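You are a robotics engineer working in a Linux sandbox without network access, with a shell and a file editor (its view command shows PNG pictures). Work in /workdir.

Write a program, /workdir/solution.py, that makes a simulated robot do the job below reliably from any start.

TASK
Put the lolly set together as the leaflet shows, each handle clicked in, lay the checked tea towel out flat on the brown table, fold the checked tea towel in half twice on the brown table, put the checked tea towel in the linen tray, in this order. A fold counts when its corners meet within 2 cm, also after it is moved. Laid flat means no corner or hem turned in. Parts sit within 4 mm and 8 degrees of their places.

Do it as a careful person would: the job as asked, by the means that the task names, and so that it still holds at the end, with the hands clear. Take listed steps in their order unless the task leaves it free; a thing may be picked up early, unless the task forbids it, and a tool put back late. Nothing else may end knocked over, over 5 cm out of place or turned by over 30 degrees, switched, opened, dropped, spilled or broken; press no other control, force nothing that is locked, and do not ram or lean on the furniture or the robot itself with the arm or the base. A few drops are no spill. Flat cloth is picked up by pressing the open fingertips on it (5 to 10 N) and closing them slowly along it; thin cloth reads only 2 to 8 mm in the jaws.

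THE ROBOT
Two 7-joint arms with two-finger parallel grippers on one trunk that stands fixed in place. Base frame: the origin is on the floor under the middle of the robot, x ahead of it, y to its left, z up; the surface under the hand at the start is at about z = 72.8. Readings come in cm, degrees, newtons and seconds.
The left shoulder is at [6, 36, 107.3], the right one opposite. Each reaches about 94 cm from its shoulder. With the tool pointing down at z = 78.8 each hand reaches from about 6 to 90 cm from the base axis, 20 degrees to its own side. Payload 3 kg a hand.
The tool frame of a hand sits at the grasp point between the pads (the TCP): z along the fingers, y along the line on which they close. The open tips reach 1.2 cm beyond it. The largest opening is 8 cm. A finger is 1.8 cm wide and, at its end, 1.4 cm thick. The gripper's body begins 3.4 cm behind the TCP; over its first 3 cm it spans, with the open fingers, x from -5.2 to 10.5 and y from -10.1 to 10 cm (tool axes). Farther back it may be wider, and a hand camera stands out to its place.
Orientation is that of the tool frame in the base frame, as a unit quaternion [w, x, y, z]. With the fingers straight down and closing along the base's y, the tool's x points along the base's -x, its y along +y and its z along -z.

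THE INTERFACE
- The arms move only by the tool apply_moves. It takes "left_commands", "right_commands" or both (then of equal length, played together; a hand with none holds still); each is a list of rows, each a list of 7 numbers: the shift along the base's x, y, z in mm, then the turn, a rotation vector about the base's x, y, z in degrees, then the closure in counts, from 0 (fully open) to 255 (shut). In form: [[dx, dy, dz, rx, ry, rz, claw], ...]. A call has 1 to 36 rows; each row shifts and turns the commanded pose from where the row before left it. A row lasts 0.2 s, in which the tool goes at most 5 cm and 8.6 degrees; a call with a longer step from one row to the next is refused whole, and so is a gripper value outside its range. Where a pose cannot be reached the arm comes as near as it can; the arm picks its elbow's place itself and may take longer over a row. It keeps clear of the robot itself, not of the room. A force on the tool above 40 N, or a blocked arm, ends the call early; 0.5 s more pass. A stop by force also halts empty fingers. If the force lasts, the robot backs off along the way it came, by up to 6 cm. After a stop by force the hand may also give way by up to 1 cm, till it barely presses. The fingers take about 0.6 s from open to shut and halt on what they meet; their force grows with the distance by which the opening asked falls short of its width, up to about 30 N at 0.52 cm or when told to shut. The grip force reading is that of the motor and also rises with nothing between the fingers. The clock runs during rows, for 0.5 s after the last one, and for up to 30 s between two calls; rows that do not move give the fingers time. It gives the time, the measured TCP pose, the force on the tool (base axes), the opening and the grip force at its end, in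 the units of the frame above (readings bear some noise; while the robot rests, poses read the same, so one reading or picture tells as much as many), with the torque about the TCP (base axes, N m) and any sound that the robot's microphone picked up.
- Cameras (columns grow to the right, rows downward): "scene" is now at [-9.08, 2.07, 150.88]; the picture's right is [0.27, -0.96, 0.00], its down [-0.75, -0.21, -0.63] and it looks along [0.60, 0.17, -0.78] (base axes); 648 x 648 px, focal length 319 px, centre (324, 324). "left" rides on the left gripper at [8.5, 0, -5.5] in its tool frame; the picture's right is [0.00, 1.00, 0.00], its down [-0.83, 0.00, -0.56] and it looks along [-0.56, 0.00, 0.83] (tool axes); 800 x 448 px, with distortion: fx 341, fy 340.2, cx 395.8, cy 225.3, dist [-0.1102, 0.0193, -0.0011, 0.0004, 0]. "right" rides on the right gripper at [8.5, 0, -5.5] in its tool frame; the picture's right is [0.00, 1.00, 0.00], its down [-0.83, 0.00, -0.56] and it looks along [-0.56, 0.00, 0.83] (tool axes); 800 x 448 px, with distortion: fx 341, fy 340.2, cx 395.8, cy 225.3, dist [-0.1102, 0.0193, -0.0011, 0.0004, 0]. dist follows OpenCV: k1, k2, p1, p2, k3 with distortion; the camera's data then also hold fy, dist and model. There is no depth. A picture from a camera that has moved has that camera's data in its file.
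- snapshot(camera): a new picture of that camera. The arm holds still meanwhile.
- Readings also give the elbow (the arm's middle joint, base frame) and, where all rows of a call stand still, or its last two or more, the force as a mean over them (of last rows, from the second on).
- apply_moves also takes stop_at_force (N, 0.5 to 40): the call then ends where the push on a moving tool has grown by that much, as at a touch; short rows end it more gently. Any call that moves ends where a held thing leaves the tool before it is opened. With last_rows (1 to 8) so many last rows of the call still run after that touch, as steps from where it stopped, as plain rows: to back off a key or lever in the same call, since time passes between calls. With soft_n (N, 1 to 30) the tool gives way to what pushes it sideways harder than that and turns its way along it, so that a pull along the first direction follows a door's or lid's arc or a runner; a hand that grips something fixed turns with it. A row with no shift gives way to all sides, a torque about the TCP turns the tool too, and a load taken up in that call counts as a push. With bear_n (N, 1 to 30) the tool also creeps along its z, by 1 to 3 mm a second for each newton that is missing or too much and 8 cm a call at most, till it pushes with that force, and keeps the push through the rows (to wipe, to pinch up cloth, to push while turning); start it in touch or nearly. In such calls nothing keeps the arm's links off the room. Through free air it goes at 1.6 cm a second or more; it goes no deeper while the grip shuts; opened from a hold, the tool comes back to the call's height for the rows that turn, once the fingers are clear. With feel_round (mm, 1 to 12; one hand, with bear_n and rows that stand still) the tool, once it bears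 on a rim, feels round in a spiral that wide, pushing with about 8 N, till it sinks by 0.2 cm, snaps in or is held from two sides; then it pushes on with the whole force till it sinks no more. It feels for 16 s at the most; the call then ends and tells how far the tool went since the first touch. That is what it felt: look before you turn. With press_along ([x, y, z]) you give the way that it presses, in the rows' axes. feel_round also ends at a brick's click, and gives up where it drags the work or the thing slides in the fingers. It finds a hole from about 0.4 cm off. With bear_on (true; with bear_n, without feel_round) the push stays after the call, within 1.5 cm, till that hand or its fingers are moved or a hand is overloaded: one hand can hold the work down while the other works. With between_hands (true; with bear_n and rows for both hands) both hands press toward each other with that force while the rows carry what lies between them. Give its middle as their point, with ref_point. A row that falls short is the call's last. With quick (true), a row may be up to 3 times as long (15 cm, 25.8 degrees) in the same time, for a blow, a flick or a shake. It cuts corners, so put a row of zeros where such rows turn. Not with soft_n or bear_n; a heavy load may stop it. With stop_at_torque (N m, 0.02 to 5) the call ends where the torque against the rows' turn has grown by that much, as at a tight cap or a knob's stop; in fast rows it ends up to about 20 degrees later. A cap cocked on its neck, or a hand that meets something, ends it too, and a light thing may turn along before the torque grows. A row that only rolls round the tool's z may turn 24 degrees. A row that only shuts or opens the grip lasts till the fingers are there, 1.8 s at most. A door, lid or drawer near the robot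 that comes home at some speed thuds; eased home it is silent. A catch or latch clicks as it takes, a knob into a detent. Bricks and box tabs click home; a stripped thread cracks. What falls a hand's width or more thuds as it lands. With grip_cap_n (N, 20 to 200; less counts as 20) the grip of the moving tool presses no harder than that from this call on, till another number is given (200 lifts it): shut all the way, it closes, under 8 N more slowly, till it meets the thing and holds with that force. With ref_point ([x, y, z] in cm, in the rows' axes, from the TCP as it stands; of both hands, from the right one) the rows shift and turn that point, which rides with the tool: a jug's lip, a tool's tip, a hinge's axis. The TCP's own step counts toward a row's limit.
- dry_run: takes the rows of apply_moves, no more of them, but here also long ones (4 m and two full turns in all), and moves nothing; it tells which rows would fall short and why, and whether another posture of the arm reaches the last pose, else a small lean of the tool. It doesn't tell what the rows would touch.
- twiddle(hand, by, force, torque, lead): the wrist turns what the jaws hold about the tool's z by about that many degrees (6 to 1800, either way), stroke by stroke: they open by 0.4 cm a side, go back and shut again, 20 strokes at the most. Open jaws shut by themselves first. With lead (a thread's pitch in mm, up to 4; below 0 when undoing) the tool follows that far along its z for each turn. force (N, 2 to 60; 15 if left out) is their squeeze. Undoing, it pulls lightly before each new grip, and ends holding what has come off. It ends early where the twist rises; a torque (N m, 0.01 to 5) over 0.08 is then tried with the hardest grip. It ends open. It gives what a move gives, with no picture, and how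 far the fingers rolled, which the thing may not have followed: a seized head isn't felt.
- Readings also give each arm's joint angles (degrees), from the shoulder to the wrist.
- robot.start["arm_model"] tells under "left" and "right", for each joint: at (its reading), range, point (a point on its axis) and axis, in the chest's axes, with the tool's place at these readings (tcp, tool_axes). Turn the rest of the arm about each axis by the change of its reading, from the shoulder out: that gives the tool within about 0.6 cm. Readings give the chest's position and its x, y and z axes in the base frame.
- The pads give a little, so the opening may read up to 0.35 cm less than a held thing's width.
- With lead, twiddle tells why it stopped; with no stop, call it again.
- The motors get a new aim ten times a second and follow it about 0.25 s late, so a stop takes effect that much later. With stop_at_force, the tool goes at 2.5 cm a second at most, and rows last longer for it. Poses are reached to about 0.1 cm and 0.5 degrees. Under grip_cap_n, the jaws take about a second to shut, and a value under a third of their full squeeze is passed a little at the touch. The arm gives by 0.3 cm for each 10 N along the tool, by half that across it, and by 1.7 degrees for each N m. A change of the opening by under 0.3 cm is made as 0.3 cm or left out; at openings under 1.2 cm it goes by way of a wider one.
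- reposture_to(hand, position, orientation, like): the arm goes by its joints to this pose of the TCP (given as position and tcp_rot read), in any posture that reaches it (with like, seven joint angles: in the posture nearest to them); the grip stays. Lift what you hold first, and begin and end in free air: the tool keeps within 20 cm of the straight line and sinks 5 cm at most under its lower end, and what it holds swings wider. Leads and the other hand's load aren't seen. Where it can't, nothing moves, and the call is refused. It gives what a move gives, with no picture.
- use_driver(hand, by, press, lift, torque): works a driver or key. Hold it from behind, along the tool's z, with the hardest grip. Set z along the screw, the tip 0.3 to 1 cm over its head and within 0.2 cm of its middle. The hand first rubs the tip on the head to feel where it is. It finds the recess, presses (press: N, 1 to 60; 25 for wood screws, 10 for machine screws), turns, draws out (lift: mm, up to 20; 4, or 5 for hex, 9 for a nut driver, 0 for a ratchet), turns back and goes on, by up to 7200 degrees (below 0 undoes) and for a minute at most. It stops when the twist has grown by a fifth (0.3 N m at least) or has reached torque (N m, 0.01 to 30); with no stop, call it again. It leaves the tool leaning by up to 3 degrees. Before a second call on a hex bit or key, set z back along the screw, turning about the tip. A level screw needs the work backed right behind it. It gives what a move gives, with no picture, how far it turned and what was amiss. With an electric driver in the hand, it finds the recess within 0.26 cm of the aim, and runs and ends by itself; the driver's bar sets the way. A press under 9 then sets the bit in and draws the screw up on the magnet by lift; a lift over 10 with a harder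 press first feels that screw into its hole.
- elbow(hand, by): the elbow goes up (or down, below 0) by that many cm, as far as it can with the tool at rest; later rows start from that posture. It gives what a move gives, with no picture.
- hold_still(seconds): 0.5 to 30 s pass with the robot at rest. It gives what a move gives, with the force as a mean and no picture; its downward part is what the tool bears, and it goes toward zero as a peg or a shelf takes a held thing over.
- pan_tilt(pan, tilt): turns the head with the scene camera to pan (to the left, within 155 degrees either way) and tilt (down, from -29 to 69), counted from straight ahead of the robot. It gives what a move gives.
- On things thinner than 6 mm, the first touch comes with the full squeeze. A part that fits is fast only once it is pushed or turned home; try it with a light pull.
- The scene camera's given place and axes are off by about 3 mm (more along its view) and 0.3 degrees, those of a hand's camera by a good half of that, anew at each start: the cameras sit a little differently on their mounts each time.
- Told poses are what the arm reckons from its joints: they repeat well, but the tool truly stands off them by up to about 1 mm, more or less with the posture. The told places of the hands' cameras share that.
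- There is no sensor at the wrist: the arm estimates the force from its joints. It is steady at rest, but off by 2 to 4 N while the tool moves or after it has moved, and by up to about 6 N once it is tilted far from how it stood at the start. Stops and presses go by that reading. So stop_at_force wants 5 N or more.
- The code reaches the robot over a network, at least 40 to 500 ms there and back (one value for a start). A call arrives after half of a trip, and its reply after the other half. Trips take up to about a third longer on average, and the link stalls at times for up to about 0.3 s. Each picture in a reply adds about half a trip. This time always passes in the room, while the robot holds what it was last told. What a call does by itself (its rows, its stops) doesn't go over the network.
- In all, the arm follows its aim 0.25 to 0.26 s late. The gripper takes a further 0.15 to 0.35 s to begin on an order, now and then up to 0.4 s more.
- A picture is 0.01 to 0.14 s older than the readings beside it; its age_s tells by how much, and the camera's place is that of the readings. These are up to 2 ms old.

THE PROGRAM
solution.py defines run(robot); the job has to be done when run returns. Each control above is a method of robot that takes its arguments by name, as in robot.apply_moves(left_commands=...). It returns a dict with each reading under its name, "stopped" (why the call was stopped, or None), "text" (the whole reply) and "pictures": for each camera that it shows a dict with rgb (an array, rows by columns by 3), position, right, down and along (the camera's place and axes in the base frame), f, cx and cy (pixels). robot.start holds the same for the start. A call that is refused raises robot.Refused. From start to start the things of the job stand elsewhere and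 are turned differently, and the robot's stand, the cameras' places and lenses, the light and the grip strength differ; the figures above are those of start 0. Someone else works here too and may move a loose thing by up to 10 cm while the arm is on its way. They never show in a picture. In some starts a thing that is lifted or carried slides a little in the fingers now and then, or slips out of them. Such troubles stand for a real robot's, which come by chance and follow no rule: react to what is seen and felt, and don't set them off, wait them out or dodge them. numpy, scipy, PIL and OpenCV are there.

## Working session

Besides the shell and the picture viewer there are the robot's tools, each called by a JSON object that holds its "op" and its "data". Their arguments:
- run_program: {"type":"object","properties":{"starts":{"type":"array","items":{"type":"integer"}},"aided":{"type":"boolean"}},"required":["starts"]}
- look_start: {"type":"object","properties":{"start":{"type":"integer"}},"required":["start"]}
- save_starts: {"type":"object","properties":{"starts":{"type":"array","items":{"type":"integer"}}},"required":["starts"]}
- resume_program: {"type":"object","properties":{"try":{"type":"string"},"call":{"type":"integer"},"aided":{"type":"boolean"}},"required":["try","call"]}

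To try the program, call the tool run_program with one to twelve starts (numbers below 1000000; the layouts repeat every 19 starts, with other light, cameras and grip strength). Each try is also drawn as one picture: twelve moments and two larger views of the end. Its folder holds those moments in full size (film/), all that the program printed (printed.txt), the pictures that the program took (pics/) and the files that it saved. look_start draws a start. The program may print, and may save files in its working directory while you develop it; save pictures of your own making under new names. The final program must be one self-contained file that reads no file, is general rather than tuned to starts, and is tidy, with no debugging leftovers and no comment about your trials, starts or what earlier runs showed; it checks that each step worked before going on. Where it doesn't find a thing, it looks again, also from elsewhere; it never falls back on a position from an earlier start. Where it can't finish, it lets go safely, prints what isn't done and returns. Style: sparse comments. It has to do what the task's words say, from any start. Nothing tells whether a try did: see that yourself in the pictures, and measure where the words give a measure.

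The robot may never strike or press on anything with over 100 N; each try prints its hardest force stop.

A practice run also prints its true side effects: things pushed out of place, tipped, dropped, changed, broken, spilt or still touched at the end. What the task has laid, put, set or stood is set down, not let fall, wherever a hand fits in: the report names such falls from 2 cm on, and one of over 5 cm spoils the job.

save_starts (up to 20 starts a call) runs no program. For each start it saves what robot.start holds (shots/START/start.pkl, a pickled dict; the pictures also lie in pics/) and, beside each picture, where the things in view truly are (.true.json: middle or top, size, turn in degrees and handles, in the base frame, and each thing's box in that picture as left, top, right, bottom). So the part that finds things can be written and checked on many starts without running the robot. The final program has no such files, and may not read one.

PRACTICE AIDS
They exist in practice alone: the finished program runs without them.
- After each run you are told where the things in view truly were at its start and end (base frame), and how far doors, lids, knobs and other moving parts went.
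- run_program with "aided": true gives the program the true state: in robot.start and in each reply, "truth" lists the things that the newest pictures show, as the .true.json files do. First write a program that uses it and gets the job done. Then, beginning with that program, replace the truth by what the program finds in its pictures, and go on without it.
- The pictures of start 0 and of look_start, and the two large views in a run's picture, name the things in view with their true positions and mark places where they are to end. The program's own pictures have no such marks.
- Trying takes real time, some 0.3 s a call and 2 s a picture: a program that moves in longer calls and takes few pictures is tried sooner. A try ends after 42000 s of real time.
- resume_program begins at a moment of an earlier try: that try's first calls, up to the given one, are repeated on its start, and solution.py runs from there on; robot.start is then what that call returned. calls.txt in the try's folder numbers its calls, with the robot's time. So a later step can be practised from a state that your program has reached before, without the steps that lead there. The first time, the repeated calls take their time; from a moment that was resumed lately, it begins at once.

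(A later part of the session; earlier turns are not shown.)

```bash
cd /workdir && cat src/32_towel.py
```

```text
# ---------------------------------------------------------------- handling the towel

class Stance:
    """How a hand stands on the towel to pinch up a ridge."""

    def __init__(self, cost, tool, joints, turn):
        self.cost, self.tool, self.joints, self.turn = cost, tool, joints, turn


def heeled(tool, way):
    """The tool tipped by a degree, so that its rear finger stands lower."""
    return frame(tool[:3, 3], Rotation.from_rotvec(np.cross(way, Z), degrees=True).as_matrix() @ tool[:3, :3])


class Towel:
    """Moves of the hands on the towel, about a clear site on the table.

    A grip is a spot, the way that the pinched ridge runs from it and the opening of the jaws.
    """

    TURNS, LEANS = (0, 180), {0: 0.0, 12: 0.3, 24: 0.6, 35: 0.9}

    def __init__(self, room):
        self.room, self.rig, self.held = room, room.rig, room.pinched
        self.site = room.towel_site()
        self.edge = -(inverse(room.table.pose) @ self.site)[0, 3]
        self.centre = float(np.clip(-self.site[1, 3], -8, 8))

    def near(self):
        """How far ahead the near hem is to lie, so that the hands still get at the far one."""
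        def cost(near):
            grips = self.hem_grips(apply(self.site, CORNERS + (near + SHORT / 2 + 1.5) * X))
            return self.pinch_plan(grips)[0] + self.crowding(near) - near / 4

        return min(np.linspace(self.edge - 0.7, max(self.edge + 3, -2 - SHORT / 2), 5), key=cost)

    def crowding(self, near, left=0.0):
        """The cost of the things that would stand close to the open towel."""
        sheet = Thing(SHEET, self.site @ frame((near + SHORT / 2 + 0.5, left, 0)))
        return sum(max(4 - sheet.distance(thing.skin).min(), 0) ** 2 for thing in self.room.things()) / 3

    @property
    def apart(self):
        return norm(self.tips("left") - self.tips("right"))

    @property
    def pull(self):
        return (self.rig.force("right") - self.rig.force("left")) @ self.way(0, 1) / 2

    def at(self, ahead, left, height=0.0):
        return apply(self.site, [ahead, left, height])

    def way(self, ahead, left):
        return self.site[:3, :3] @ unit([ahead, left, 0])

    def tips(self, hand):
        return backed(self.rig.pose(hand), -TIP)[:3, 3]

    def overview(self):
        self.room.park()
        for turn in (0, 25, -25):
            self.rig.turn_head(bearing(self.at(9, 0)) + turn, 50)
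            picture = self.rig.look("scene")
            self.room.heap = find_heap(picture, self.room.table)
            with contextlib.suppress(Failure):
                return Outline(self.room, picture)
        raise Failure("the towel is not on the table")

    def lies_open(self, outline):
        return outline.area > 0.58 * LONG * SHORT and angle_between(outline.sheet()[1][2], self.way(1, 1)) < 35

    def close_view(self, hand, target, inward, distance, height=0.2):
        stances = self.stances(hand, target + 2 * inward, inward, 6.0)
        yaw = bearing(inward) + (stances[0].turn if stances else 0)
        pictures = self.room.look_at(hand, target + 0.2 * distance * heading(yaw), distance, [yaw], lean=-18)
        if not pictures:
            raise Failure(f"the {hand} camera cannot be brought over the towel")
        return Outline(self.room, pictures[0], height)

    def stances(self, hand, spot, ridge, width, *motions):
        room, arm = self.room, self.rig.arms[hand]
        options = [(turn, sign * lean) for turn in self.TURNS for lean in self.LEANS for sign in (1, -1) if lean or sign > 0]
        tools = [backed(down(spot, bearing(ridge) + turn, lean), TIP) for turn, lean in options]
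        tools = [shifted(tool, (room.z - fingers(tool, width)[0].lowest) * Z) for tool in tools]
        joints, slack = arm.solve(tools)
        for motion in (*motions, *(frame(6 * Z) @ motion for motion in (np.eye(4), *motions[-1:]))):
            slack = np.minimum(slack, arm.solve(motion @ tools, joints)[1])
        points, found = room.obstacles(), []
        for (turn, lean), tool, q, spare in zip(options, tools, joints, slack):
            if spare > 4:
                parts = [part for motion in (np.eye(4), *motions) for part in hand_parts(motion @ tool, width)]
                free = min(clearance(parts, points), room.arm_room(hand, q, points), parts[-1].lowest - room.z - 1)
                cost = self.LEANS[abs(lean)] + abs(turn) / 900 + abs(wrap(turn, 180)) / 30 + max(20 - spare, 0) / 20
                found.append(Stance(cost + tightness(free, 1.0), tool, q, turn))
        return sorted((s for s in found if s.cost < np.inf), key=lambda s: s.cost)

    def together(self, choices):
        """The cost of the stances, one for each hand, that go together best, and those stances."""
        best = np.inf, None
        for stances in itertools.product(*choices.values()):
            cost, plan = sum(s.cost for s in stances), dict(zip(choices, stances))
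            if cost < best[0]:
                cost += tightness(self.room.room_between({h: plan[h].joints if h in plan else self.rig.joints(h) for h in HANDS}), 4.0)
                best = min(best, (cost, plan), key=lambda b: b[0])
        return best

    def pinch_plan(self, grips):
        return self.together({hand: self.stances(hand, *grip) for hand, grip in grips.items()})

    def touch(self, plan, widths):
        room, rig = self.room, self.rig
        if not plan:
            raise Failure("the hands cannot get at the towel")
        rig.asked.update(zip(plan, widths))
        room.travel({h: shifted(s.tool, 5 * Z) for h, s in plan.items()}, {h: s.joints for h, s in plan.items()})
        rig.move_both({h: shifted(s.tool, 1.3 * Z) for h, s in plan.items()}, speed=0.5, settle=0, stop_at_force=7)
        for hand, stance in plan.items():
            rig.probe(hand, shifted(stance.tool, -0.6 * Z), 0.16, 6)

    def pinch(self, grips, across=np.zeros(3), plan=None):
        """Pinches up ridges. Given the way across from the left hand, only the outer fingers move, and the cloth between them rests."""
        rig, plan = self.rig, plan or self.pinch_plan(grips)[1]
        for hand, stance in (plan or {}).items():
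            stance.tool = heeled(stance.tool, SIDE[hand] * across)
        self.touch(plan, [grip[2] for grip in grips.values()])
        touched = np.array([rig.place(h)[2] - s.tool[2, 3] for h, s in plan.items()])  #D
        self.work_on_cloth(plan, 0.0, across)
        rig.move_both({hand: shifted(rig.pose(hand), 0.8 * Z) for hand in plan})
        log("pinch", *plan, "w", np.array([g[2] for g in grips.values()]), "touch", touched, "lean", [(round(angle_between(s.tool[:3, 2], -Z)), s.turn) for s in plan.values()], [rig.opening(h) for h in plan])  #D
        self.held.update({hand: stance.turn for hand, stance in plan.items()})
        self.check_holds()

    def pinch_sides(self, grips, across=np.zeros(3), plan=None):
        """Pinches the flat towel with both hands; if either gets no thin ridge, it is smoothed out again."""
        try:
            self.pinch(grips, across, plan)
        except Failure:
            if max(self.tips(hand)[2] for hand in HANDS) > self.room.z + 2:
                raise
        if len(self.held) == 2 and max(map(self.rig.opening, HANDS)) < 0.9:
            return True
        log("MISSED")  #D
        self.held.clear()
        self.rig.move_both({hand: shifted(self.rig.pose(hand), -0.7 * Z) for hand in HANDS}, speed=0.3)
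        self.work_on_cloth(HANDS, RIDGE + 1, across)
        self.lift_off()
        return False

    def work_on_cloth(self, hands, width, across):
        """Brings the jaws slowly to an opening while they bear on the cloth; the arms go a row behind them."""
        rig, rows = self.rig, {hand: [] for hand in hands}
        count = int(2 * max(abs(rig.asked[hand] - width) for hand in hands)) + 2
        for hand in hands:
            widths = np.pad(np.linspace(rig.asked[hand], width, count), (4, 2), "edge")
            for step, rig.asked[hand] in zip(np.diff(widths), widths[2:]):
                rows[hand].append(rig.row(hand, -step / 2 * SIDE[hand] * across))
        if rig.send(rows, bear_n=6, press_along=[0, 0, -1]):
            log("   SPIKE", rig.state["stopped"][:80])  #D
            rig.grip(hands, width)

    def check_holds(self):
        lost = [hand for hand in self.held if self.rig.opening(hand) < 0.06]
        for hand in lost:
            del self.held[hand]
        if lost:
            self.rig.grip(lost, 3.0)
            raise Failure(f"the towel is not in the {lost[0]} hand")

    def holds(self, hand, point, ridge, last):
        """Stances that bring the fingertips to a point, those first in which the tool leans and turns least."""
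        room, arm = self.room, self.rig.arms[hand]
        wished = down(point, bearing(ridge) + last.turn)
        hinge = np.cross(point - arm.shoulder, Z)
        turns = np.array(list(itertools.product((0, 12, 25, 40, 55, 70, -15, -30, -45), (0, 25, -25, 55, -55, 95, -95, 140, -140))))
        tools = [backed(frame(point, rot(hinge, tilt) @ rot(Z, spin) @ wished[:3, :3]), TIP) for tilt, spin in turns]
        tools = [shifted(t, max(0.0, point[2] - min(f.lowest for f in fingers(t, 1.0))) * Z) for t in tools]
        joints, slack = arm.solve(tools, last.joints)
        if (slack > 3).mean() < 0.2:
            joints, slack = arm.solve(tools)
        costs = np.abs(turns) @ [1, 1.2] + 2 * np.maximum(16 - slack, 0) + np.maximum(np.abs(joints - last.joints).max(1) - 110, 0)
        points = room.obstacles()
        for k in np.argsort(costs):
            parts = hand_parts(tools[k], 1.0)
            if slack[k] > 3 and min(clearance(parts, points), room.arm_room(hand, joints[k], points), parts[-1].lowest - room.z) > 0.3:
                yield Stance(costs[k] / 40, tools[k], joints[k], last.turn)

    def track(self, ways, plan):
        """Costs and stances along ways, whose stops are points for the fingertips with the way that the pinched ridge is to run."""
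        for stops in zip(*ways.values()):
            last = plan
            for count in (9, 36):
                cost, plan = self.together({h: itertools.islice(self.holds(h, *stop, last[h]), count) for h, stop in zip(ways, stops)})
                if cost < 2.5:
                    break
            if plan is None:
                raise Failure("the arms cannot take the towel where it should go")
            yield cost, plan

    def carry(self, ways, speed=3.0, smooth=6, **options):
        """Takes the towel along; if an arm falls short, it changes its posture and goes on."""
        rig = self.rig
        for within in (0.5, 1.0, 2.0):
            rig.relax(ways)
            track = list(self.track(ways, {h: Stance(0, rig.pose(h), rig.joints(h), self.held[h]) for h in ways}))
            goals = {hand: [plan[hand].tool for _, plan in track] for hand in ways}
            stopped = rig.move_both(goals, speed=speed, smooth=smooth, **options)
            self.check_holds()
            if stopped and options or all(rig.is_at(hand, poses[-1], within) for hand, poses in goals.items()):
                return
            self.room.check(stopped, {})
            reached = np.argmin(sum(norm([point for point, _ in way] - self.tips(hand)) for hand, way in ways.items()))
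            log("  SHORT", reached, len(track), *(np.round(gap(rig.pose(h), g[-1]), 1) for h, g in goals.items()), *(rig.joints(h).round() for h in ways), extra(rig)[-130:])  #D
            ways = {hand: way[reached:] for hand, way in ways.items()}
            rig.unwind(ways)
        raise Failure("the arms fall short with the towel")

    def release(self, hands, width=6.0):
        hands = list(hands)
        self.rig.grip(hands, width, wait=3)
        for hand in hands:
            self.held.pop(hand, None)
        self.room.go({hand: shifted(backed(self.rig.pose(hand), 2), 4 * Z) for hand in hands}, speed=1.5)

    def lift_off(self):
        self.rig.move_both({hand: shifted(self.rig.pose(hand), 5 * Z) for hand in HANDS}, speed=1.5)

    def put_down(self):
        """Lowers onto the table whatever the hands still hold of the towel."""
        rig = self.rig
        for attempt in range(4):
            with contextlib.suppress(Failure):
                self.check_holds()
                if attempt and len(self.held) == 2:
                    cramped = max(HANDS, key=lambda h: abs(rig.joints(h)[4]))
                    rig.grip(cramped, 6.0)
                    del self.held[cramped]
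                if self.held:
                    self.room.park(set(HANDS) - set(self.held))
                    spots = {h: self.at(4, -8 + 9 * SIDE[h] * (len(self.held) - 1)) for h in self.held}
                    for hand in self.held if attempt > 1 else ():
                        self.held[hand] = 0
                        rig.break_out(hand, down(spots[hand] + 45 * Z, -90 * SIDE[hand]), 3.0)
                    self.carry({h: [(spot + height * Z, self.way(0, -SIDE[h])) for height in (max(self.tips(h)[2] - self.room.z, 38), 4)]
                                for h, spot in spots.items()}, speed=2.0)
                break
        if self.held:
            self.release(self.held)

    def hem_grips(self, corners, insets=(0, 0)):
        """Grips beside the corners of the far hem."""
        axes = midway(*corners[:2])[:3, :3]
        return {h: (end - axes @ [NIP, SIDE[h] * (RIDGE / 2 + 1.35 + inset), 0], -axes[:, 0], RIDGE)
                for h, end, inset in zip(HANDS, corners, insets)}

    def tauten(self, most):
        """Draws the held hem straight without stretching it; returns half the distance that the hands are to keep."""
        pulls = [self.pull]  #D
        for goal in np.arange(most, self.apart + 0.3, -1.2)[::-1]:
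            self.rig.move_both({h: shifted(self.rig.pose(h), (goal - self.apart) / 2 * self.way(0, SIDE[h])) for h in HANDS}, settle=2)
            pulls.append(self.pull)  #D
            if self.pull > 4.5:
                break
        log("   taut", self.apart, np.round(pulls, 1))  #D
        return self.apart / 2 - max(self.pull - 1.5, 0) / 8

    def middle_grips(self, corners, width, depth):
        """Both ways to give the hands the middles of two opposite sides."""
        ends = (corners[::2] + corners[1::2]) / 2
        line = unit(ends[1] - ends[0])
        grips = [(ends[0] + depth * line, line, width), (ends[1] - depth * line, -line, width)]
        return [dict(zip(HANDS, order)) for order in (grips, grips[::-1])]

    def close_ups(self, corners, height=0.2):
        """Looks closely at the corners, two with each hand; returns for each its outline and where its hems meet."""
        self.room.park()
        grips = min(self.middle_grips(corners, 6.0, 0.0), key=lambda g: self.pinch_plan(g)[0])
        found, outlines, inwards = corners.copy(), [None] * 4, inwards_of(corners)
        for hand, (middle, line, _) in grips.items():
            self.room.park([OTHER[hand]])
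            outline = self.close_view(hand, middle, line, 0.55 * norm(corners[0] - corners[1]), height)
            for k in np.argsort(norm(corners - middle))[:2]:
                outlines[k] = outline
                with contextlib.suppress(Failure):
                    found[k] = outline.square(outline.corner_like(corners[k], inwards[k], 6.0).tip, inwards[k])
        true(self, f"measured {' '.join('%.1f,%.1f' % tuple(p[:2]) for p in apply(inverse(self.site), found))} sides {sides_of(found)} lacks {np.array([-o.reach(*c) for o, *c in zip(outlines, found, inwards)])} |")  #D
        return outlines, found


class Spreading(Towel):
    """Lets gravity find the corners, then lays the towel down by one long edge."""

    TURNS = 0, 20, -20, 35, -35

    def spread(self, afresh):
        """Returns the corners of the towel once it lies flat."""
        outline = self.overview()
        if self.lies_open(outline) and not afresh:
            self.take_near_hem(outline)
        else:
            self.unfold(outline)
        half = self.hang()
        for _ in range(3):
            self.turn_over(half)
            half = self.hang()
            if 2 * half > LONG - 5:
                self.lay_out(half)
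                return Flattening(self.room).flatten()
        raise Failure("a corner of the towel stays tucked in")

    def take_near_hem(self, outline):
        ends, inwards = outline.sheet()
        true(self, f"OVER {outline.area / (LONG * SHORT):.2f} {sides_of(ends)} |", None)  #D
        if not self.lies_open(outline):
            raise Failure("the towel has not opened out")
        for hand, k in zip(HANDS, (3, 2)):
            self.take_corner(hand, ends[k], inwards[k], 10.0)

    def take_corner(self, hand, tip, inward, within):
        for depth in (1.6, 2.0, 2.6):
            outline = self.close_view(hand, tip, inward, 18 + within)
            corner = outline.corner_like(tip, inward, within)
            true(self, f"corner {hand} {apply(inverse(self.site), corner.tip)[:2]} {bearing(corner.inward):.0f} angle {corner.angle:.0f} off {norm(corner.tip - tip):.1f} |", None)  #D
            spot, width = outline.span(corner, depth)
            others = set(self.held)
            try:
                return self.pinch({hand: (spot, corner.inward, min(width + 1.2, OPEN))})
            except Failure:
                if set(self.held) != others:
                    raise
                tip, inward = corner.tip, corner.inward
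                self.room.go({hand: self.room.raised(self.rig.pose(hand), 7)})
        raise Failure(f"the {hand} hand gets no hold of the towel")

    def unfold(self, outline):
        hand = self.take_any(outline)
        for turn in range(9):
            at_corner = turn > 0 or self.rig.opening(hand) < 0.28
            length = self.take_lowest(hand)
            hand = OTHER[hand]
            if at_corner and length > 45 and self.stretch() > DIAGONAL - 7:
                hand, corner = self.show_flaps()
                self.release([hand])
                return self.take_corner(hand, corner.tip, corner.inward, 7.0)
        raise Failure("the towel does not come open")

    def take_any(self, outline):
        plans = [(self.pinch_plan({hand: (c.tip + 2 * c.inward, c.inward, OPEN)})[0] + abs(c.angle - 80) / 60, hand, c)
                 for c in outline.corners(150) for hand in HANDS]
        for _, hand, corner in sorted((plan for plan in plans if plan[0] < np.inf), key=lambda plan: plan[0])[:3]:
            with contextlib.suppress(Failure):
                self.room.park([OTHER[hand]])
                self.take_corner(hand, corner.tip, corner.inward, 7.0)
                return hand
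        self.room.park()
        grips = min(({hand: (outline.points.mean(0), heading(turn), RIDGE)} for hand in HANDS for turn in (0, 60, 120)),
                    key=lambda g: self.pinch_plan(g)[0])
        self.pinch(grips)
        return next(iter(grips))

    def take_lowest(self, hand):
        """Hangs the towel from one hand, trails its lowest corner on the table and takes that with the other.

        Returns how long the towel hung down.
        """
        other, side = OTHER[hand], SIDE[hand]
        inward = self.way(0, -side)
        if other in self.held:
            self.carry({h: [(self.at(0, self.centre + 14 * SIDE[h], 20 if h == hand else 10), self.way(0, -SIDE[h]))] for h in HANDS})
            self.release([other])
        self.room.park([other])
        feet = [self.at(0, self.centre + side * left) for left in range(-14, 12, 2)]
        foot = next((f for f in feet if self.rig.arms[hand].span(f) < 80), feet[-1])
        self.carry({hand: [(at_height(self.rig.place(hand), self.room.z + 36), inward), (foot + (DIAGONAL + 3) * Z, inward)]})
        length = self.hanging_length(hand)
        true(self, f"hang {length:.1f} |", None)  #D
        self.carry({hand: [(foot - way * inward + max(length + height, 14) * Z, inward)
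                           for way, height in ((0, 1), (28, -13), (42, -24))]}, speed=2.2)
        self.rig.unwind([hand])
        rim = Outline(self.room, self.rig.look("scene")).points
        self.take_corner(other, rim[np.argmax(rim @ inward)], -inward, 8.0)
        return length

    def hanging_length(self, hand):
        picture, top, drops = self.rig.look("scene"), self.tips(hand), np.arange(0, DIAGONAL - 3, 0.5)
        pixels = picture.project(top - drops[:, None, None] * Z + np.arange(-12, 12.1, 0.5)[:, None] * unit(np.cross(top - picture.eye, Z)))
        stripes = picture.inside(pixels, 2) & (sample(colour_map(picture, "check"), pixels) > 0.5)
        towel = stripes & largest(morph(stripes, cv2.MORPH_DILATE, 5), stripes + 0.001)
        return drops[towel.any(1)].max(initial=SHORT / 2) + 2

    def diagonal(self, *stops):
        return {h: [(self.at(ahead, self.centre / 2 + SIDE[h] * half, height), self.way(0, -SIDE[h])) for ahead, half, height in stops]
                for h in HANDS}

    def stretch(self):
        """Pulls the towel taut between the hands; returns their distance."""
        half = min(self.apart / 2, 21)
        self.carry(self.diagonal((0, half - 2, 28), (13, half, 37)))
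        for _ in range(3):
            self.carry(self.diagonal((13, DIAGONAL / 2 - 2.5, 35)), stop_at_force=9)
            if not self.rig.state["stopped"] or self.pull > 2.5:
                break
        log("stretch", 2 * half, self.apart, self.pull, bool(self.rig.state["stopped"]))  #D
        return self.apart

    def show_flaps(self):
        """Draws the free corners of the diagonally held towel over the table's rim; returns the hand next to the upper one, and that corner."""
        self.carry(self.diagonal((self.edge - 6, 27.5, 35)), speed=2.0)
        self.rig.rest(1.5)
        self.carry(self.diagonal((self.edge - 6, 27.5, 20)), speed=2.0, smooth=2)
        self.carry(self.diagonal((self.edge + 25, 27, 13), (self.edge + 31, 25.5, 7)), speed=2.0, smooth=3)
        outline = Outline(self.room, self.rig.look("scene"))
        upper = self.upper_flap(outline)
        for hand in (upper, OTHER[upper]):
            with contextlib.suppress(Failure):
                return hand, outline.corner_like(self.at(self.edge + 5, self.centre / 2 + 12 * SIDE[hand]), self.way(1, 0), 14.0)
        raise Failure("the towel shows no free corner")

    def upper_flap(self, outline):
        """Tells the upper flap by the slant of the stripes beyond the notch between the two free corners."""
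        lanes = np.array([[self.at(self.edge + ahead, self.centre / 2 + left) for ahead in range(1, 25)] for left in range(-18, 19)])
        starts = np.cumprod(~outline.covers(lanes[:, :-1]), axis=1).sum(1)
        k = np.argmax(starts - np.maximum(np.minimum.accumulate(starts), np.minimum.accumulate(starts[::-1])[::-1])
                      - np.abs(np.arange(-18, 19)) / 8)
        notch = lanes[k, starts[k]]
        slant = wrap(outline.weave(notch + 7 * self.way(1, 0), 7) - bearing(self.way(1, 0)), 90)
        true(self, f"flaps {slant:.0f} |", None)  #D
        return "right" if slant < 0 else "left"

    def long_edge(self, half, *stops, slant=1):
        return {h: [(self.at(ahead, SIDE[h] * half, height), self.way(slant, -SIDE[h])) for ahead, height in stops] for h in HANDS}

    def hang(self):
        """Hangs the towel from its long edge; returns half the distance of the hands."""
        self.carry(self.long_edge(min(self.apart / 2, 19.7), (-3, 25), (4, SHORT + 3)))
        return self.tauten(LONG - 2.4)

    def turn_over(self, half):
        """Draws the hanging towel onto the table over the rim and takes its other two corners, which a pinch cures of curling."""
        near = max(self.near, self.edge + 3) + 1
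        self.carry(self.long_edge(half, (self.edge + 4, SHORT + 3), (self.edge - 5, SHORT + 3), slant=0), smooth=4)
        self.rig.rest(1.5)
        self.carry(self.long_edge(half - 0.2, (self.edge - 5, 22), slant=0), speed=2.0, smooth=2)
        self.carry(self.long_edge(half - 0.2, (self.edge + 14, 11), (near + SHORT - 3.5, 4), slant=0), speed=2.2, smooth=3)
        self.release(HANDS)
        self.take_near_hem(self.overview())

    def lay_out(self, half):
        """Draws the hanging towel onto the site from behind, at first so flatly that its hem trails."""
        self.carry(self.long_edge(half, (20, SHORT + 2), (22, SHORT)), smooth=3)
        self.rig.rest(1.5)
        true(self, "EDGE")  #D
        self.carry(self.long_edge(half - 0.1, (18, SHORT - 2.2), (-6, SHORT - 8), (self.near + 2, 17), (self.near, 0.6)), speed=3.5, smooth=2)
        self.release(HANDS)
```

```bash
cd /workdir && cat src/33_flat.py src/05_rig.py src/01_dev.py src/95_dev.py
```

```text
class Flattening(Towel):
    """Draws the towel over the table's rim, which opens what is tucked under its near side."""

    def flatten(self):
        corners, _, _ = self.inspect()
        for _ in range(2):
            self.iron(corners)
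            corners, sharp, straight = self.inspect()
            if sharp.all() and straight.all():
                return corners
            if not (sharp[:2].all() and straight[0] and straight[1::2].any()):
                break
        raise Failure("the towel does not come to lie flat")

    def inspect(self):
        """The corners, the far ones first; which of them lie open, and which sides have their full length and no dent."""
        outline = self.overview()
        ends, inwards = outline.sheet()
        corners = np.array([outline.square(*corner) for corner in zip(ends, inwards)])
        true(self, f"SHEET {outline.area / (LONG * SHORT):.2f} sides {sides_of(corners)} at {apply(inverse(self.site), corners.mean(0))[:2]} |", None)  #D
        if not self.lies_open(outline):
            raise Failure("the towel has not opened out")
        hems = np.linspace(ends, np.roll(ends, -1, 0), 20)[2:-2]
        dents, nearest = cKDTree(outline.points).query(hems)
        dents = np.max(dents * (~outline.covers(hems) & outline.sure[nearest]), axis=0)
        outlines, corners = self.close_ups(corners)
        sharp = [o.bluntness(*corner) < 0.85 and o.reach(*corner) > -1.15 for o, *corner in zip(outlines, corners, inwards)]
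        log("FLAWS", *("%.1f" % max(o.bluntness(*c), -o.reach(*c) - 0.3) for o, *c in zip(outlines, corners, inwards)), "/", *("%.1f" % s for s in np.maximum(np.abs(sides_of(corners) - [LONG, SHORT] * 2), dents - 0.7)))  #D
        return corners, np.array(sharp), (np.abs(sides_of(corners) - [LONG, SHORT] * 2) < 1.15) & (dents < 1.85)

    def hem(self, half, *stops, left=0.0):
        return {h: [(self.at(ahead, left + SIDE[h] * half, height), self.way(-1, 0)) for ahead, height in stops] for h in HANDS}

    def landing(self, half, skew):
        """How far ahead and to the left the hem is best set down, and the stances there; its middle is `skew` left of the hands'."""
        options = []
        for shift, left in itertools.product((0, -1.5, 1.5), (0, -1.2, 1.2, 2.4)):
            near = max(self.near + shift, self.edge - 0.7)
            end = near + SHORT - NIP
            choices = {h: self.stances(h, self.at(end, left - skew + SIDE[h] * half), self.way(-1, 0), 0.0, frame(3.5 * self.way(0, SIDE[h])))
                       for h in HANDS}
            cost, plan = self.together({h: [s for s in choices[h] if s.turn == self.held[h]] for h in HANDS})
            options.append((cost + self.crowding(near, left) + (abs(shift) + abs(left)) / 3, end, left - skew, plan))
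        return min(options, key=lambda option: option[0])[1:]

    def iron(self, corners):
        """Hangs the towel from two ridges in its far hem, draws it onto the site and spreads the ridges out again."""
        rig, across = self.rig, self.way(0, -1)
        insets = min(itertools.product((0, 1.9), (0, 1.9, 3.8)), key=lambda more: self.pinch_plan(self.hem_grips(corners, more))[0] + sum(more))
        grips = self.hem_grips(corners, insets)
        log("IRON", 1, insets)  #D
        if not self.pinch_sides(grips, unit(grips["right"][0] - grips["left"][0])):
            return
        self.carry(self.hem(self.apart / 2 - 0.2, (-2, 16), (self.edge + 6, 33), (self.edge - 3, 36)), speed=2.5, smooth=4, settle=5)
        half = self.tauten(LONG - 2 * RIDGE + 1.4 - sum(insets))
        true(self, f"HUNG")  #D
        end, left, plan = self.landing(half, (insets[0] - insets[1]) / 2)
        self.carry(self.hem(half, (self.edge - 3, 22), (self.edge + 14, 10), (end - 0.8, 5), left=left), speed=2.2, smooth=3)
        if not plan:
            log("NO TOUCHDOWN")  #D
            self.carry(self.hem(half - 1, (end - 0.8, 1), left=left), smooth=1)
            return self.release(HANDS)
        # Coming down inward makes the corners that dangle beside the hands lie outward.
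        swoop = (0, 3.2 + max(insets) / 2), (1.8, 0.7), (0, 0.7)
        rig.move_both({h: [shifted(heeled(s.tool, SIDE[h] * across), inward * SIDE[h] * across + up * Z) for inward, up in swoop]
                       for h, s in plan.items()}, speed=0.8, turn=5.0)
        for hand in HANDS:
            rig.probe(hand, shifted(rig.pose(hand), -1.5 * Z), 0.16, 6)
        true(self, f"DOWN {np.array([rig.place(h)[2] - s.tool[2, 3] for h, s in plan.items()])} {[round(angle_between(s.tool[:3, 2], -Z)) for s in plan.values()]}")  #D
        self.held.clear()
        self.work_on_cloth(HANDS, RIDGE - 0.4, across)
        self.lift_off()


class Rig:
    """The robot, driven by absolute poses."""

    def __init__(self, robot):
        self.robot = robot
        self.state, self.table, self.clicked = robot.start, None, False
        self.arms = {h: Arm(robot.start, h) for h in HANDS}
        self.asked = {h: OPEN for h in HANDS}
        self.mounts = {h: inverse(self.pose(h)) @ self.shoot(h).told for h in HANDS}
        self.mount_errors = {h: np.eye(4) for h in HANDS}

    def pose(self, hand):
        return read_pose(self.state, hand)

    def place(self, hand):
        return np.array(self.state[hand + "_position"], float)

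    def opening(self, hand):
        return float(self.state[hand + "_gripper_width"])

    def force(self, hand):
        return np.array(self.state[hand + "_wrist_force"], float)

    def joints(self, hand):
        return np.array(self.state[hand + "_joint angles"], float)

    def shoot(self, camera):
        return Picture(self.robot.snapshot(camera=camera)["pictures"][camera], camera)

    def look(self, camera):
        picture = self.shoot(camera)
        picture.table = self.table
        if camera in HANDS:
            picture.tool, picture.opening = picture.told @ inverse(self.mounts[camera]), self.opening(camera)
            picture.pose = picture.told @ self.mount_errors[camera]
        return picture

    def row(self, hand, shift=(0, 0, 0), turn=(0, 0, 0)):
        claw = float(np.clip(255 * (1 - self.asked[hand] / OPEN), 0, 255))
        return [*(10.0 * float(s) for s in shift), *map(float, turn), claw]

    def send(self, rows, **options):
        self.state = self.robot.apply_moves(**{h + "_commands": r for h, r in rows.items()}, **options)
        self.clicked |= bool(re.search("^heard.*(snap|click)", self.state["text"], re.MULTILINE))
        return self.state["stopped"]

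    def play(self, tracks, widths=None, **options):
        """Runs through one pose a row for each hand, and one opening if given; returns why it stopped early, or None."""
        count = len(next(iter(tracks.values())))
        for first in range(0, count, 36):
            rows = {}
            for hand, track in tracks.items():
                now, rows[hand] = self.pose(hand), []
                for k, goal in enumerate(track[first:first + 36], first):
                    shift, turn = goal[:3, 3] - now[:3, 3], rotvec(goal[:3, :3] @ now[:3, :3].T)
                    share = 1 / max(1, norm(shift) / 4.95, norm(turn) / 8.55)
                    self.asked[hand] = widths[k] if widths else self.asked[hand]
                    rows[hand].append(self.row(hand, shift * share, turn * share))
                    now = blend(now, goal, share)
            stopped = self.send(rows, **options)
            if stopped or "out of reach" in self.state["text"]:
                return stopped
        return None

    def move_both(self, goals, speed=4.0, turn=8.0, settle=1, smooth=1, **options):
        """Straight moves through each hand's list of poses, in step with each other, averaged over `smooth` rows."""
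        ways = {h: [self.pose(h)] + (g if isinstance(g, list) else [g]) for h, g in goals.items()}
        tracks = {h: [] for h in ways}
        for leg in range(len(next(iter(ways.values()))) - 1):
            spans = np.array([gap(way[leg], way[leg + 1]) for way in ways.values()])
            count = max(1, int(np.ceil((spans / [speed, turn]).max())))
            for hand, way in ways.items():
                tracks[hand] += [blend(way[leg], way[leg + 1], (k + 1) / count) for k in range(count)]
        for hand, way in ways.items():
            track = np.array(way[:1] * (smooth - 1) + tracks[hand] + way[-1:] * (settle + smooth - 1))
            means = [track[k - smooth:k].mean(0) for k in range(smooth, len(track) + 1)]
            tracks[hand] = [aim(*mean[:3, [3, 2, 0]].T) for mean in means]
        return self.play(tracks, **options)

    def move(self, hand, goal, **options):
        return self.move_both({hand: goal}, **options)

    def probe(self, hand, goal, speed, force):
        """Moves toward the goal until something stops the hand twice at one place; tells whether it did."""
        for _ in range(6):
            before = self.place(hand)
            if not self.move(hand, goal, speed=speed, stop_at_force=force):
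                return False
            if norm(self.place(hand) - before) < 0.15:
                break
            speed = min(speed, 0.16)
        return True

    def swing(self, ways, speed):
        """Follows each hand's poses, slowly where it sinks near the table, and ends in the posture of its last joints."""
        steps = np.array([[(*gap(a, b), (a[2, 3] - b[2, 3]) * (b[2, 3] < TABLE_HEIGHT + 16)) for a, b in zip(poses, poses[1:])]
                          for poses, _ in ways.values()])
        rows = np.concatenate([[0], np.cumsum((steps / [speed, 8.2, 1.5]).max((0, 2)) + 1e-6)])
        marks = np.interp(np.linspace(0, rows[-1], int(rows[-1]) + 2)[1:-1], rows, np.arange(len(rows)))
        stopped = self.play({h: [blend(*poses[int(m):int(m) + 2], m % 1) for m in marks] + [poses[-1]] * 2
                             for h, (poses, _) in ways.items()})
        for hand, (poses, joints) in () if stopped else ways.items():
            self.take_posture(hand, poses[-1], joints[-1])
        return stopped

    def take_posture(self, hand, goal, joints, floor=20.0):
        """Takes a posture in steps so small that the tool hardly stirs, or else with a swing that stays over the floor."""
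        arm, now = self.arms[hand], self.joints(hand)
        if self.is_at(hand, goal):
            if np.abs(joints - now).max() < 18:
                return
            for count in (2, 3, 5, 9):
                steps, slack = arm.solve([goal] * count, np.linspace(now, joints, count), 6)
                strays = [gap(arm.tool_at(between), goal) for between in (steps[1:] + steps[:-1]) / 2]
                if slack[1:].min() >= 0 and np.less(strays, (0.8, 4)).all():
                    for step in steps[1:]:
                        self.reposture(hand, goal, step)
                    log("  posture", hand, count - 1, *(q.round().astype(int) for q in (now, self.joints(hand) - joints)), np.round(gap(self.pose(hand), goal), 1))  #D
                    return
        shares = np.linspace(0, 1, 5)
        way = arm.path(now, joints, self.pose(hand), goal, shares)
        if min(pose[2, 3] for pose in way) > TABLE_HEIGHT + floor:
            for pose, share in zip(way[1:], shares[1:]):
                self.reposture(hand, pose, now + share * (joints - now))
            log("  SWUNG", hand, *(q.round().astype(int) for q in (now, self.joints(hand), joints)))  #D

    def relax(self, hands):
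        """Undoes the drift of the elbows."""
        for hand in hands:
            self.take_posture(hand, self.pose(hand), self.arms[hand].solve(self.pose(hand), self.joints(hand))[0][0], np.inf)

    def unwind(self, hands, floor=20.0):
        """Brings the arms back to the plain postures for their poses."""
        for hand in hands:
            (joints,), (slack,) = self.arms[hand].solve(self.pose(hand))
            if slack > 0:
                self.take_posture(hand, self.pose(hand), joints, floor)

    def is_at(self, hand, goal, within=0.5):
        shift, turn = gap(self.pose(hand), goal)
        return shift < within and turn < 6 * within

    def break_out(self, hand, goal, floor):
        """Frees an arm whose joints are at their ends by turning them straight to the plain posture at a goal."""
        self.take_posture(hand, goal, self.arms[hand].solve(goal)[0][0], floor)

    def reposture(self, hand, goal, joints):
        x, y, z, w = Rotation.from_matrix(goal[:3, :3]).as_quat().tolist()
        try:
            self.state = self.robot.reposture_to(hand=hand, position=goal[:3, 3].tolist(),
                                                 orientation=[w, x, y, z], like=joints.tolist())
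        except self.robot.Refused:
            if not self.is_at(hand, goal):
                raise Failure(f"the {hand} arm finds no way to its goal") from None

    def grip(self, hands, width, wait=1, **options):
        hands = [hands] if isinstance(hands, str) else list(hands)
        for hand in hands:
            self.asked[hand] = width
        self.send({h: [self.row(h)] * (1 + wait) for h in hands}, **options)
        return self.opening(hands[0])

    def rest(self, seconds=0.5):
        self.state = self.robot.hold_still(seconds=seconds)

    def turn_head(self, pan, tilt):
        self.state = self.robot.pan_tilt(pan=float(pan), tilt=float(tilt))


import time, pickle  #D
np.set_printoptions(precision=2, suppress=True, linewidth=220)  #D
T0, CALLS, LOGFILE = time.time(), [0, 0.0], [None]  #D
def log(*a):  #D
    print(f"[{CALLS[0]} {CALLS[1]:.1f}s {time.time() - T0:.0f}r]", *(np.round(x, 2) if isinstance(x, float) or isinstance(x, tuple) and all(isinstance(y, float) for y in x) else x for x in a), file=LOGFILE[0], flush=True)  #D
PICS, LIMIT, PAR = [0], [5800], dict(again=False)  #D
def note(kind, **k):  #D
    pickle.dump(dict(k, kind=kind, pic=PICS[0], call=CALLS[0]), open("notes.pkl", "ab"))  #D
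def extra(rig):  #D
    return " | ".join(l for l in rig.state["text"].split("\n") if not l.startswith(("left_", "right_", "chest", "head", "clock")) and "joints allow" not in l)  #D
class Spy:  #D
    def __init__(self, robot):  #D
        self.robot, self.start, self.Refused, self.truth = robot, robot.start, robot.Refused, []  #D
        LOGFILE[0] = open("log.txt", "w")  #D
    def __getattr__(self, name):  #D
        def call(**k):  #D
            CALLS[0] += 1  #D
            if time.time() - T0 > LIMIT[0]: raise TimeoutError  #D
            try: r = getattr(self.robot, name)(**k)  #D
            except self.Refused as e: CALLS[0] -= 1; log("REFUSED", name, str(e)[:160]); raise  #D
            CALLS[1] = r.get("clock", CALLS[1]) or CALLS[1]  #D
            if name == "snapshot":  #D
                PICS[0] += 1  #D
                self.truth = r.get("truth") or []  #D
            return r  #D
        return call  #D
def dump(room, name, **more):  #D
    t = lambda x: None if x is None else (x.shape.name, x.pose)  #D
    pickle.dump(dict({k: t(getattr(room, k)) for k in ("table", "tray", "leaflet", "stand", "block")}, loose=[t(x) for x in room.loose], seated={k: t(x) for k, x in room.seated.items()}, heap=room.heap, errors=room.rig.mount_errors, mounts=room.rig.mounts, start={k: v for k, v in room.rig.robot.start.items() if k not in ('pictures', 'text', 'truth')}, **more), open(name, "wb"))  #D
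def tell(rig, text, camera=None):  #D
    camera and rig.look(camera)  #D
    t = [t for t in rig.robot.truth if t["name"] == "checked tea towel"]  #D
    log(text, *(("| true", " ".join("%.1f,%.1f,%.1f" % tuple(c) for c in t[0]["own_corners"]), t[0]["lies_open"]) if t else ()))  #D
    return np.array(t[0]["own_corners"]) if t else None  #D
def true(S, tag, cam="scene"):  #D
    cam and S.rig.look(cam); t = [t for t in S.rig.robot.truth if t["name"] == "checked tea towel"]  #D
    c = np.array(t[0]["own_corners"]) if t else np.zeros((0, 3))  #D
    log(tag, " ".join("%.1f,%.1f,%.1f" % tuple(p) for p in apply(inverse(S.site), c)), t and t[0]["lies_open"], "tcp", *(np.round(apply(inverse(S.site), backed(S.rig.pose(h), -TIP)[:3, 3]), 1) for h in HANDS if h in S.held))  #D
    return np.array([at_height(p, S.room.z) for p in c])  #D
def errs(S, tag, cam="scene"):  #D
    cam and S.rig.look(cam); t = [t for t in S.rig.robot.truth if t["name"] == "checked tea towel"]  #D
    if not t: return log(tag, "unseen", [S.rig.opening(h) for h in HANDS])  #D
    c = apply(inverse(S.site), np.array(t[0]["own_corners"]))  #D
    near = ["%d%d:%.1f(%.1f,%.1f,%.1f)" % (i, j, norm(c[i] - c[j]), *(c[j] - c[i])) for i, j in itertools.combinations(range(4), 2) if norm(c[i] - c[j]) < 9]  #D
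    log(tag, " ".join("%.1f,%.1f,%.1f" % tuple(p) for p in c), *(near if len(near) < 3 else ["max %.1f" % norm(c[:, None] - c).max()]), [S.rig.opening(h) for h in HANDS])  #D


_run = run  #D
def run(robot):  #D
    import traceback  #D
    try: _run(robot)  #D
    except Exception as e: log(traceback.format_exc()); print("EXC", repr(e)[:80])  #D
```

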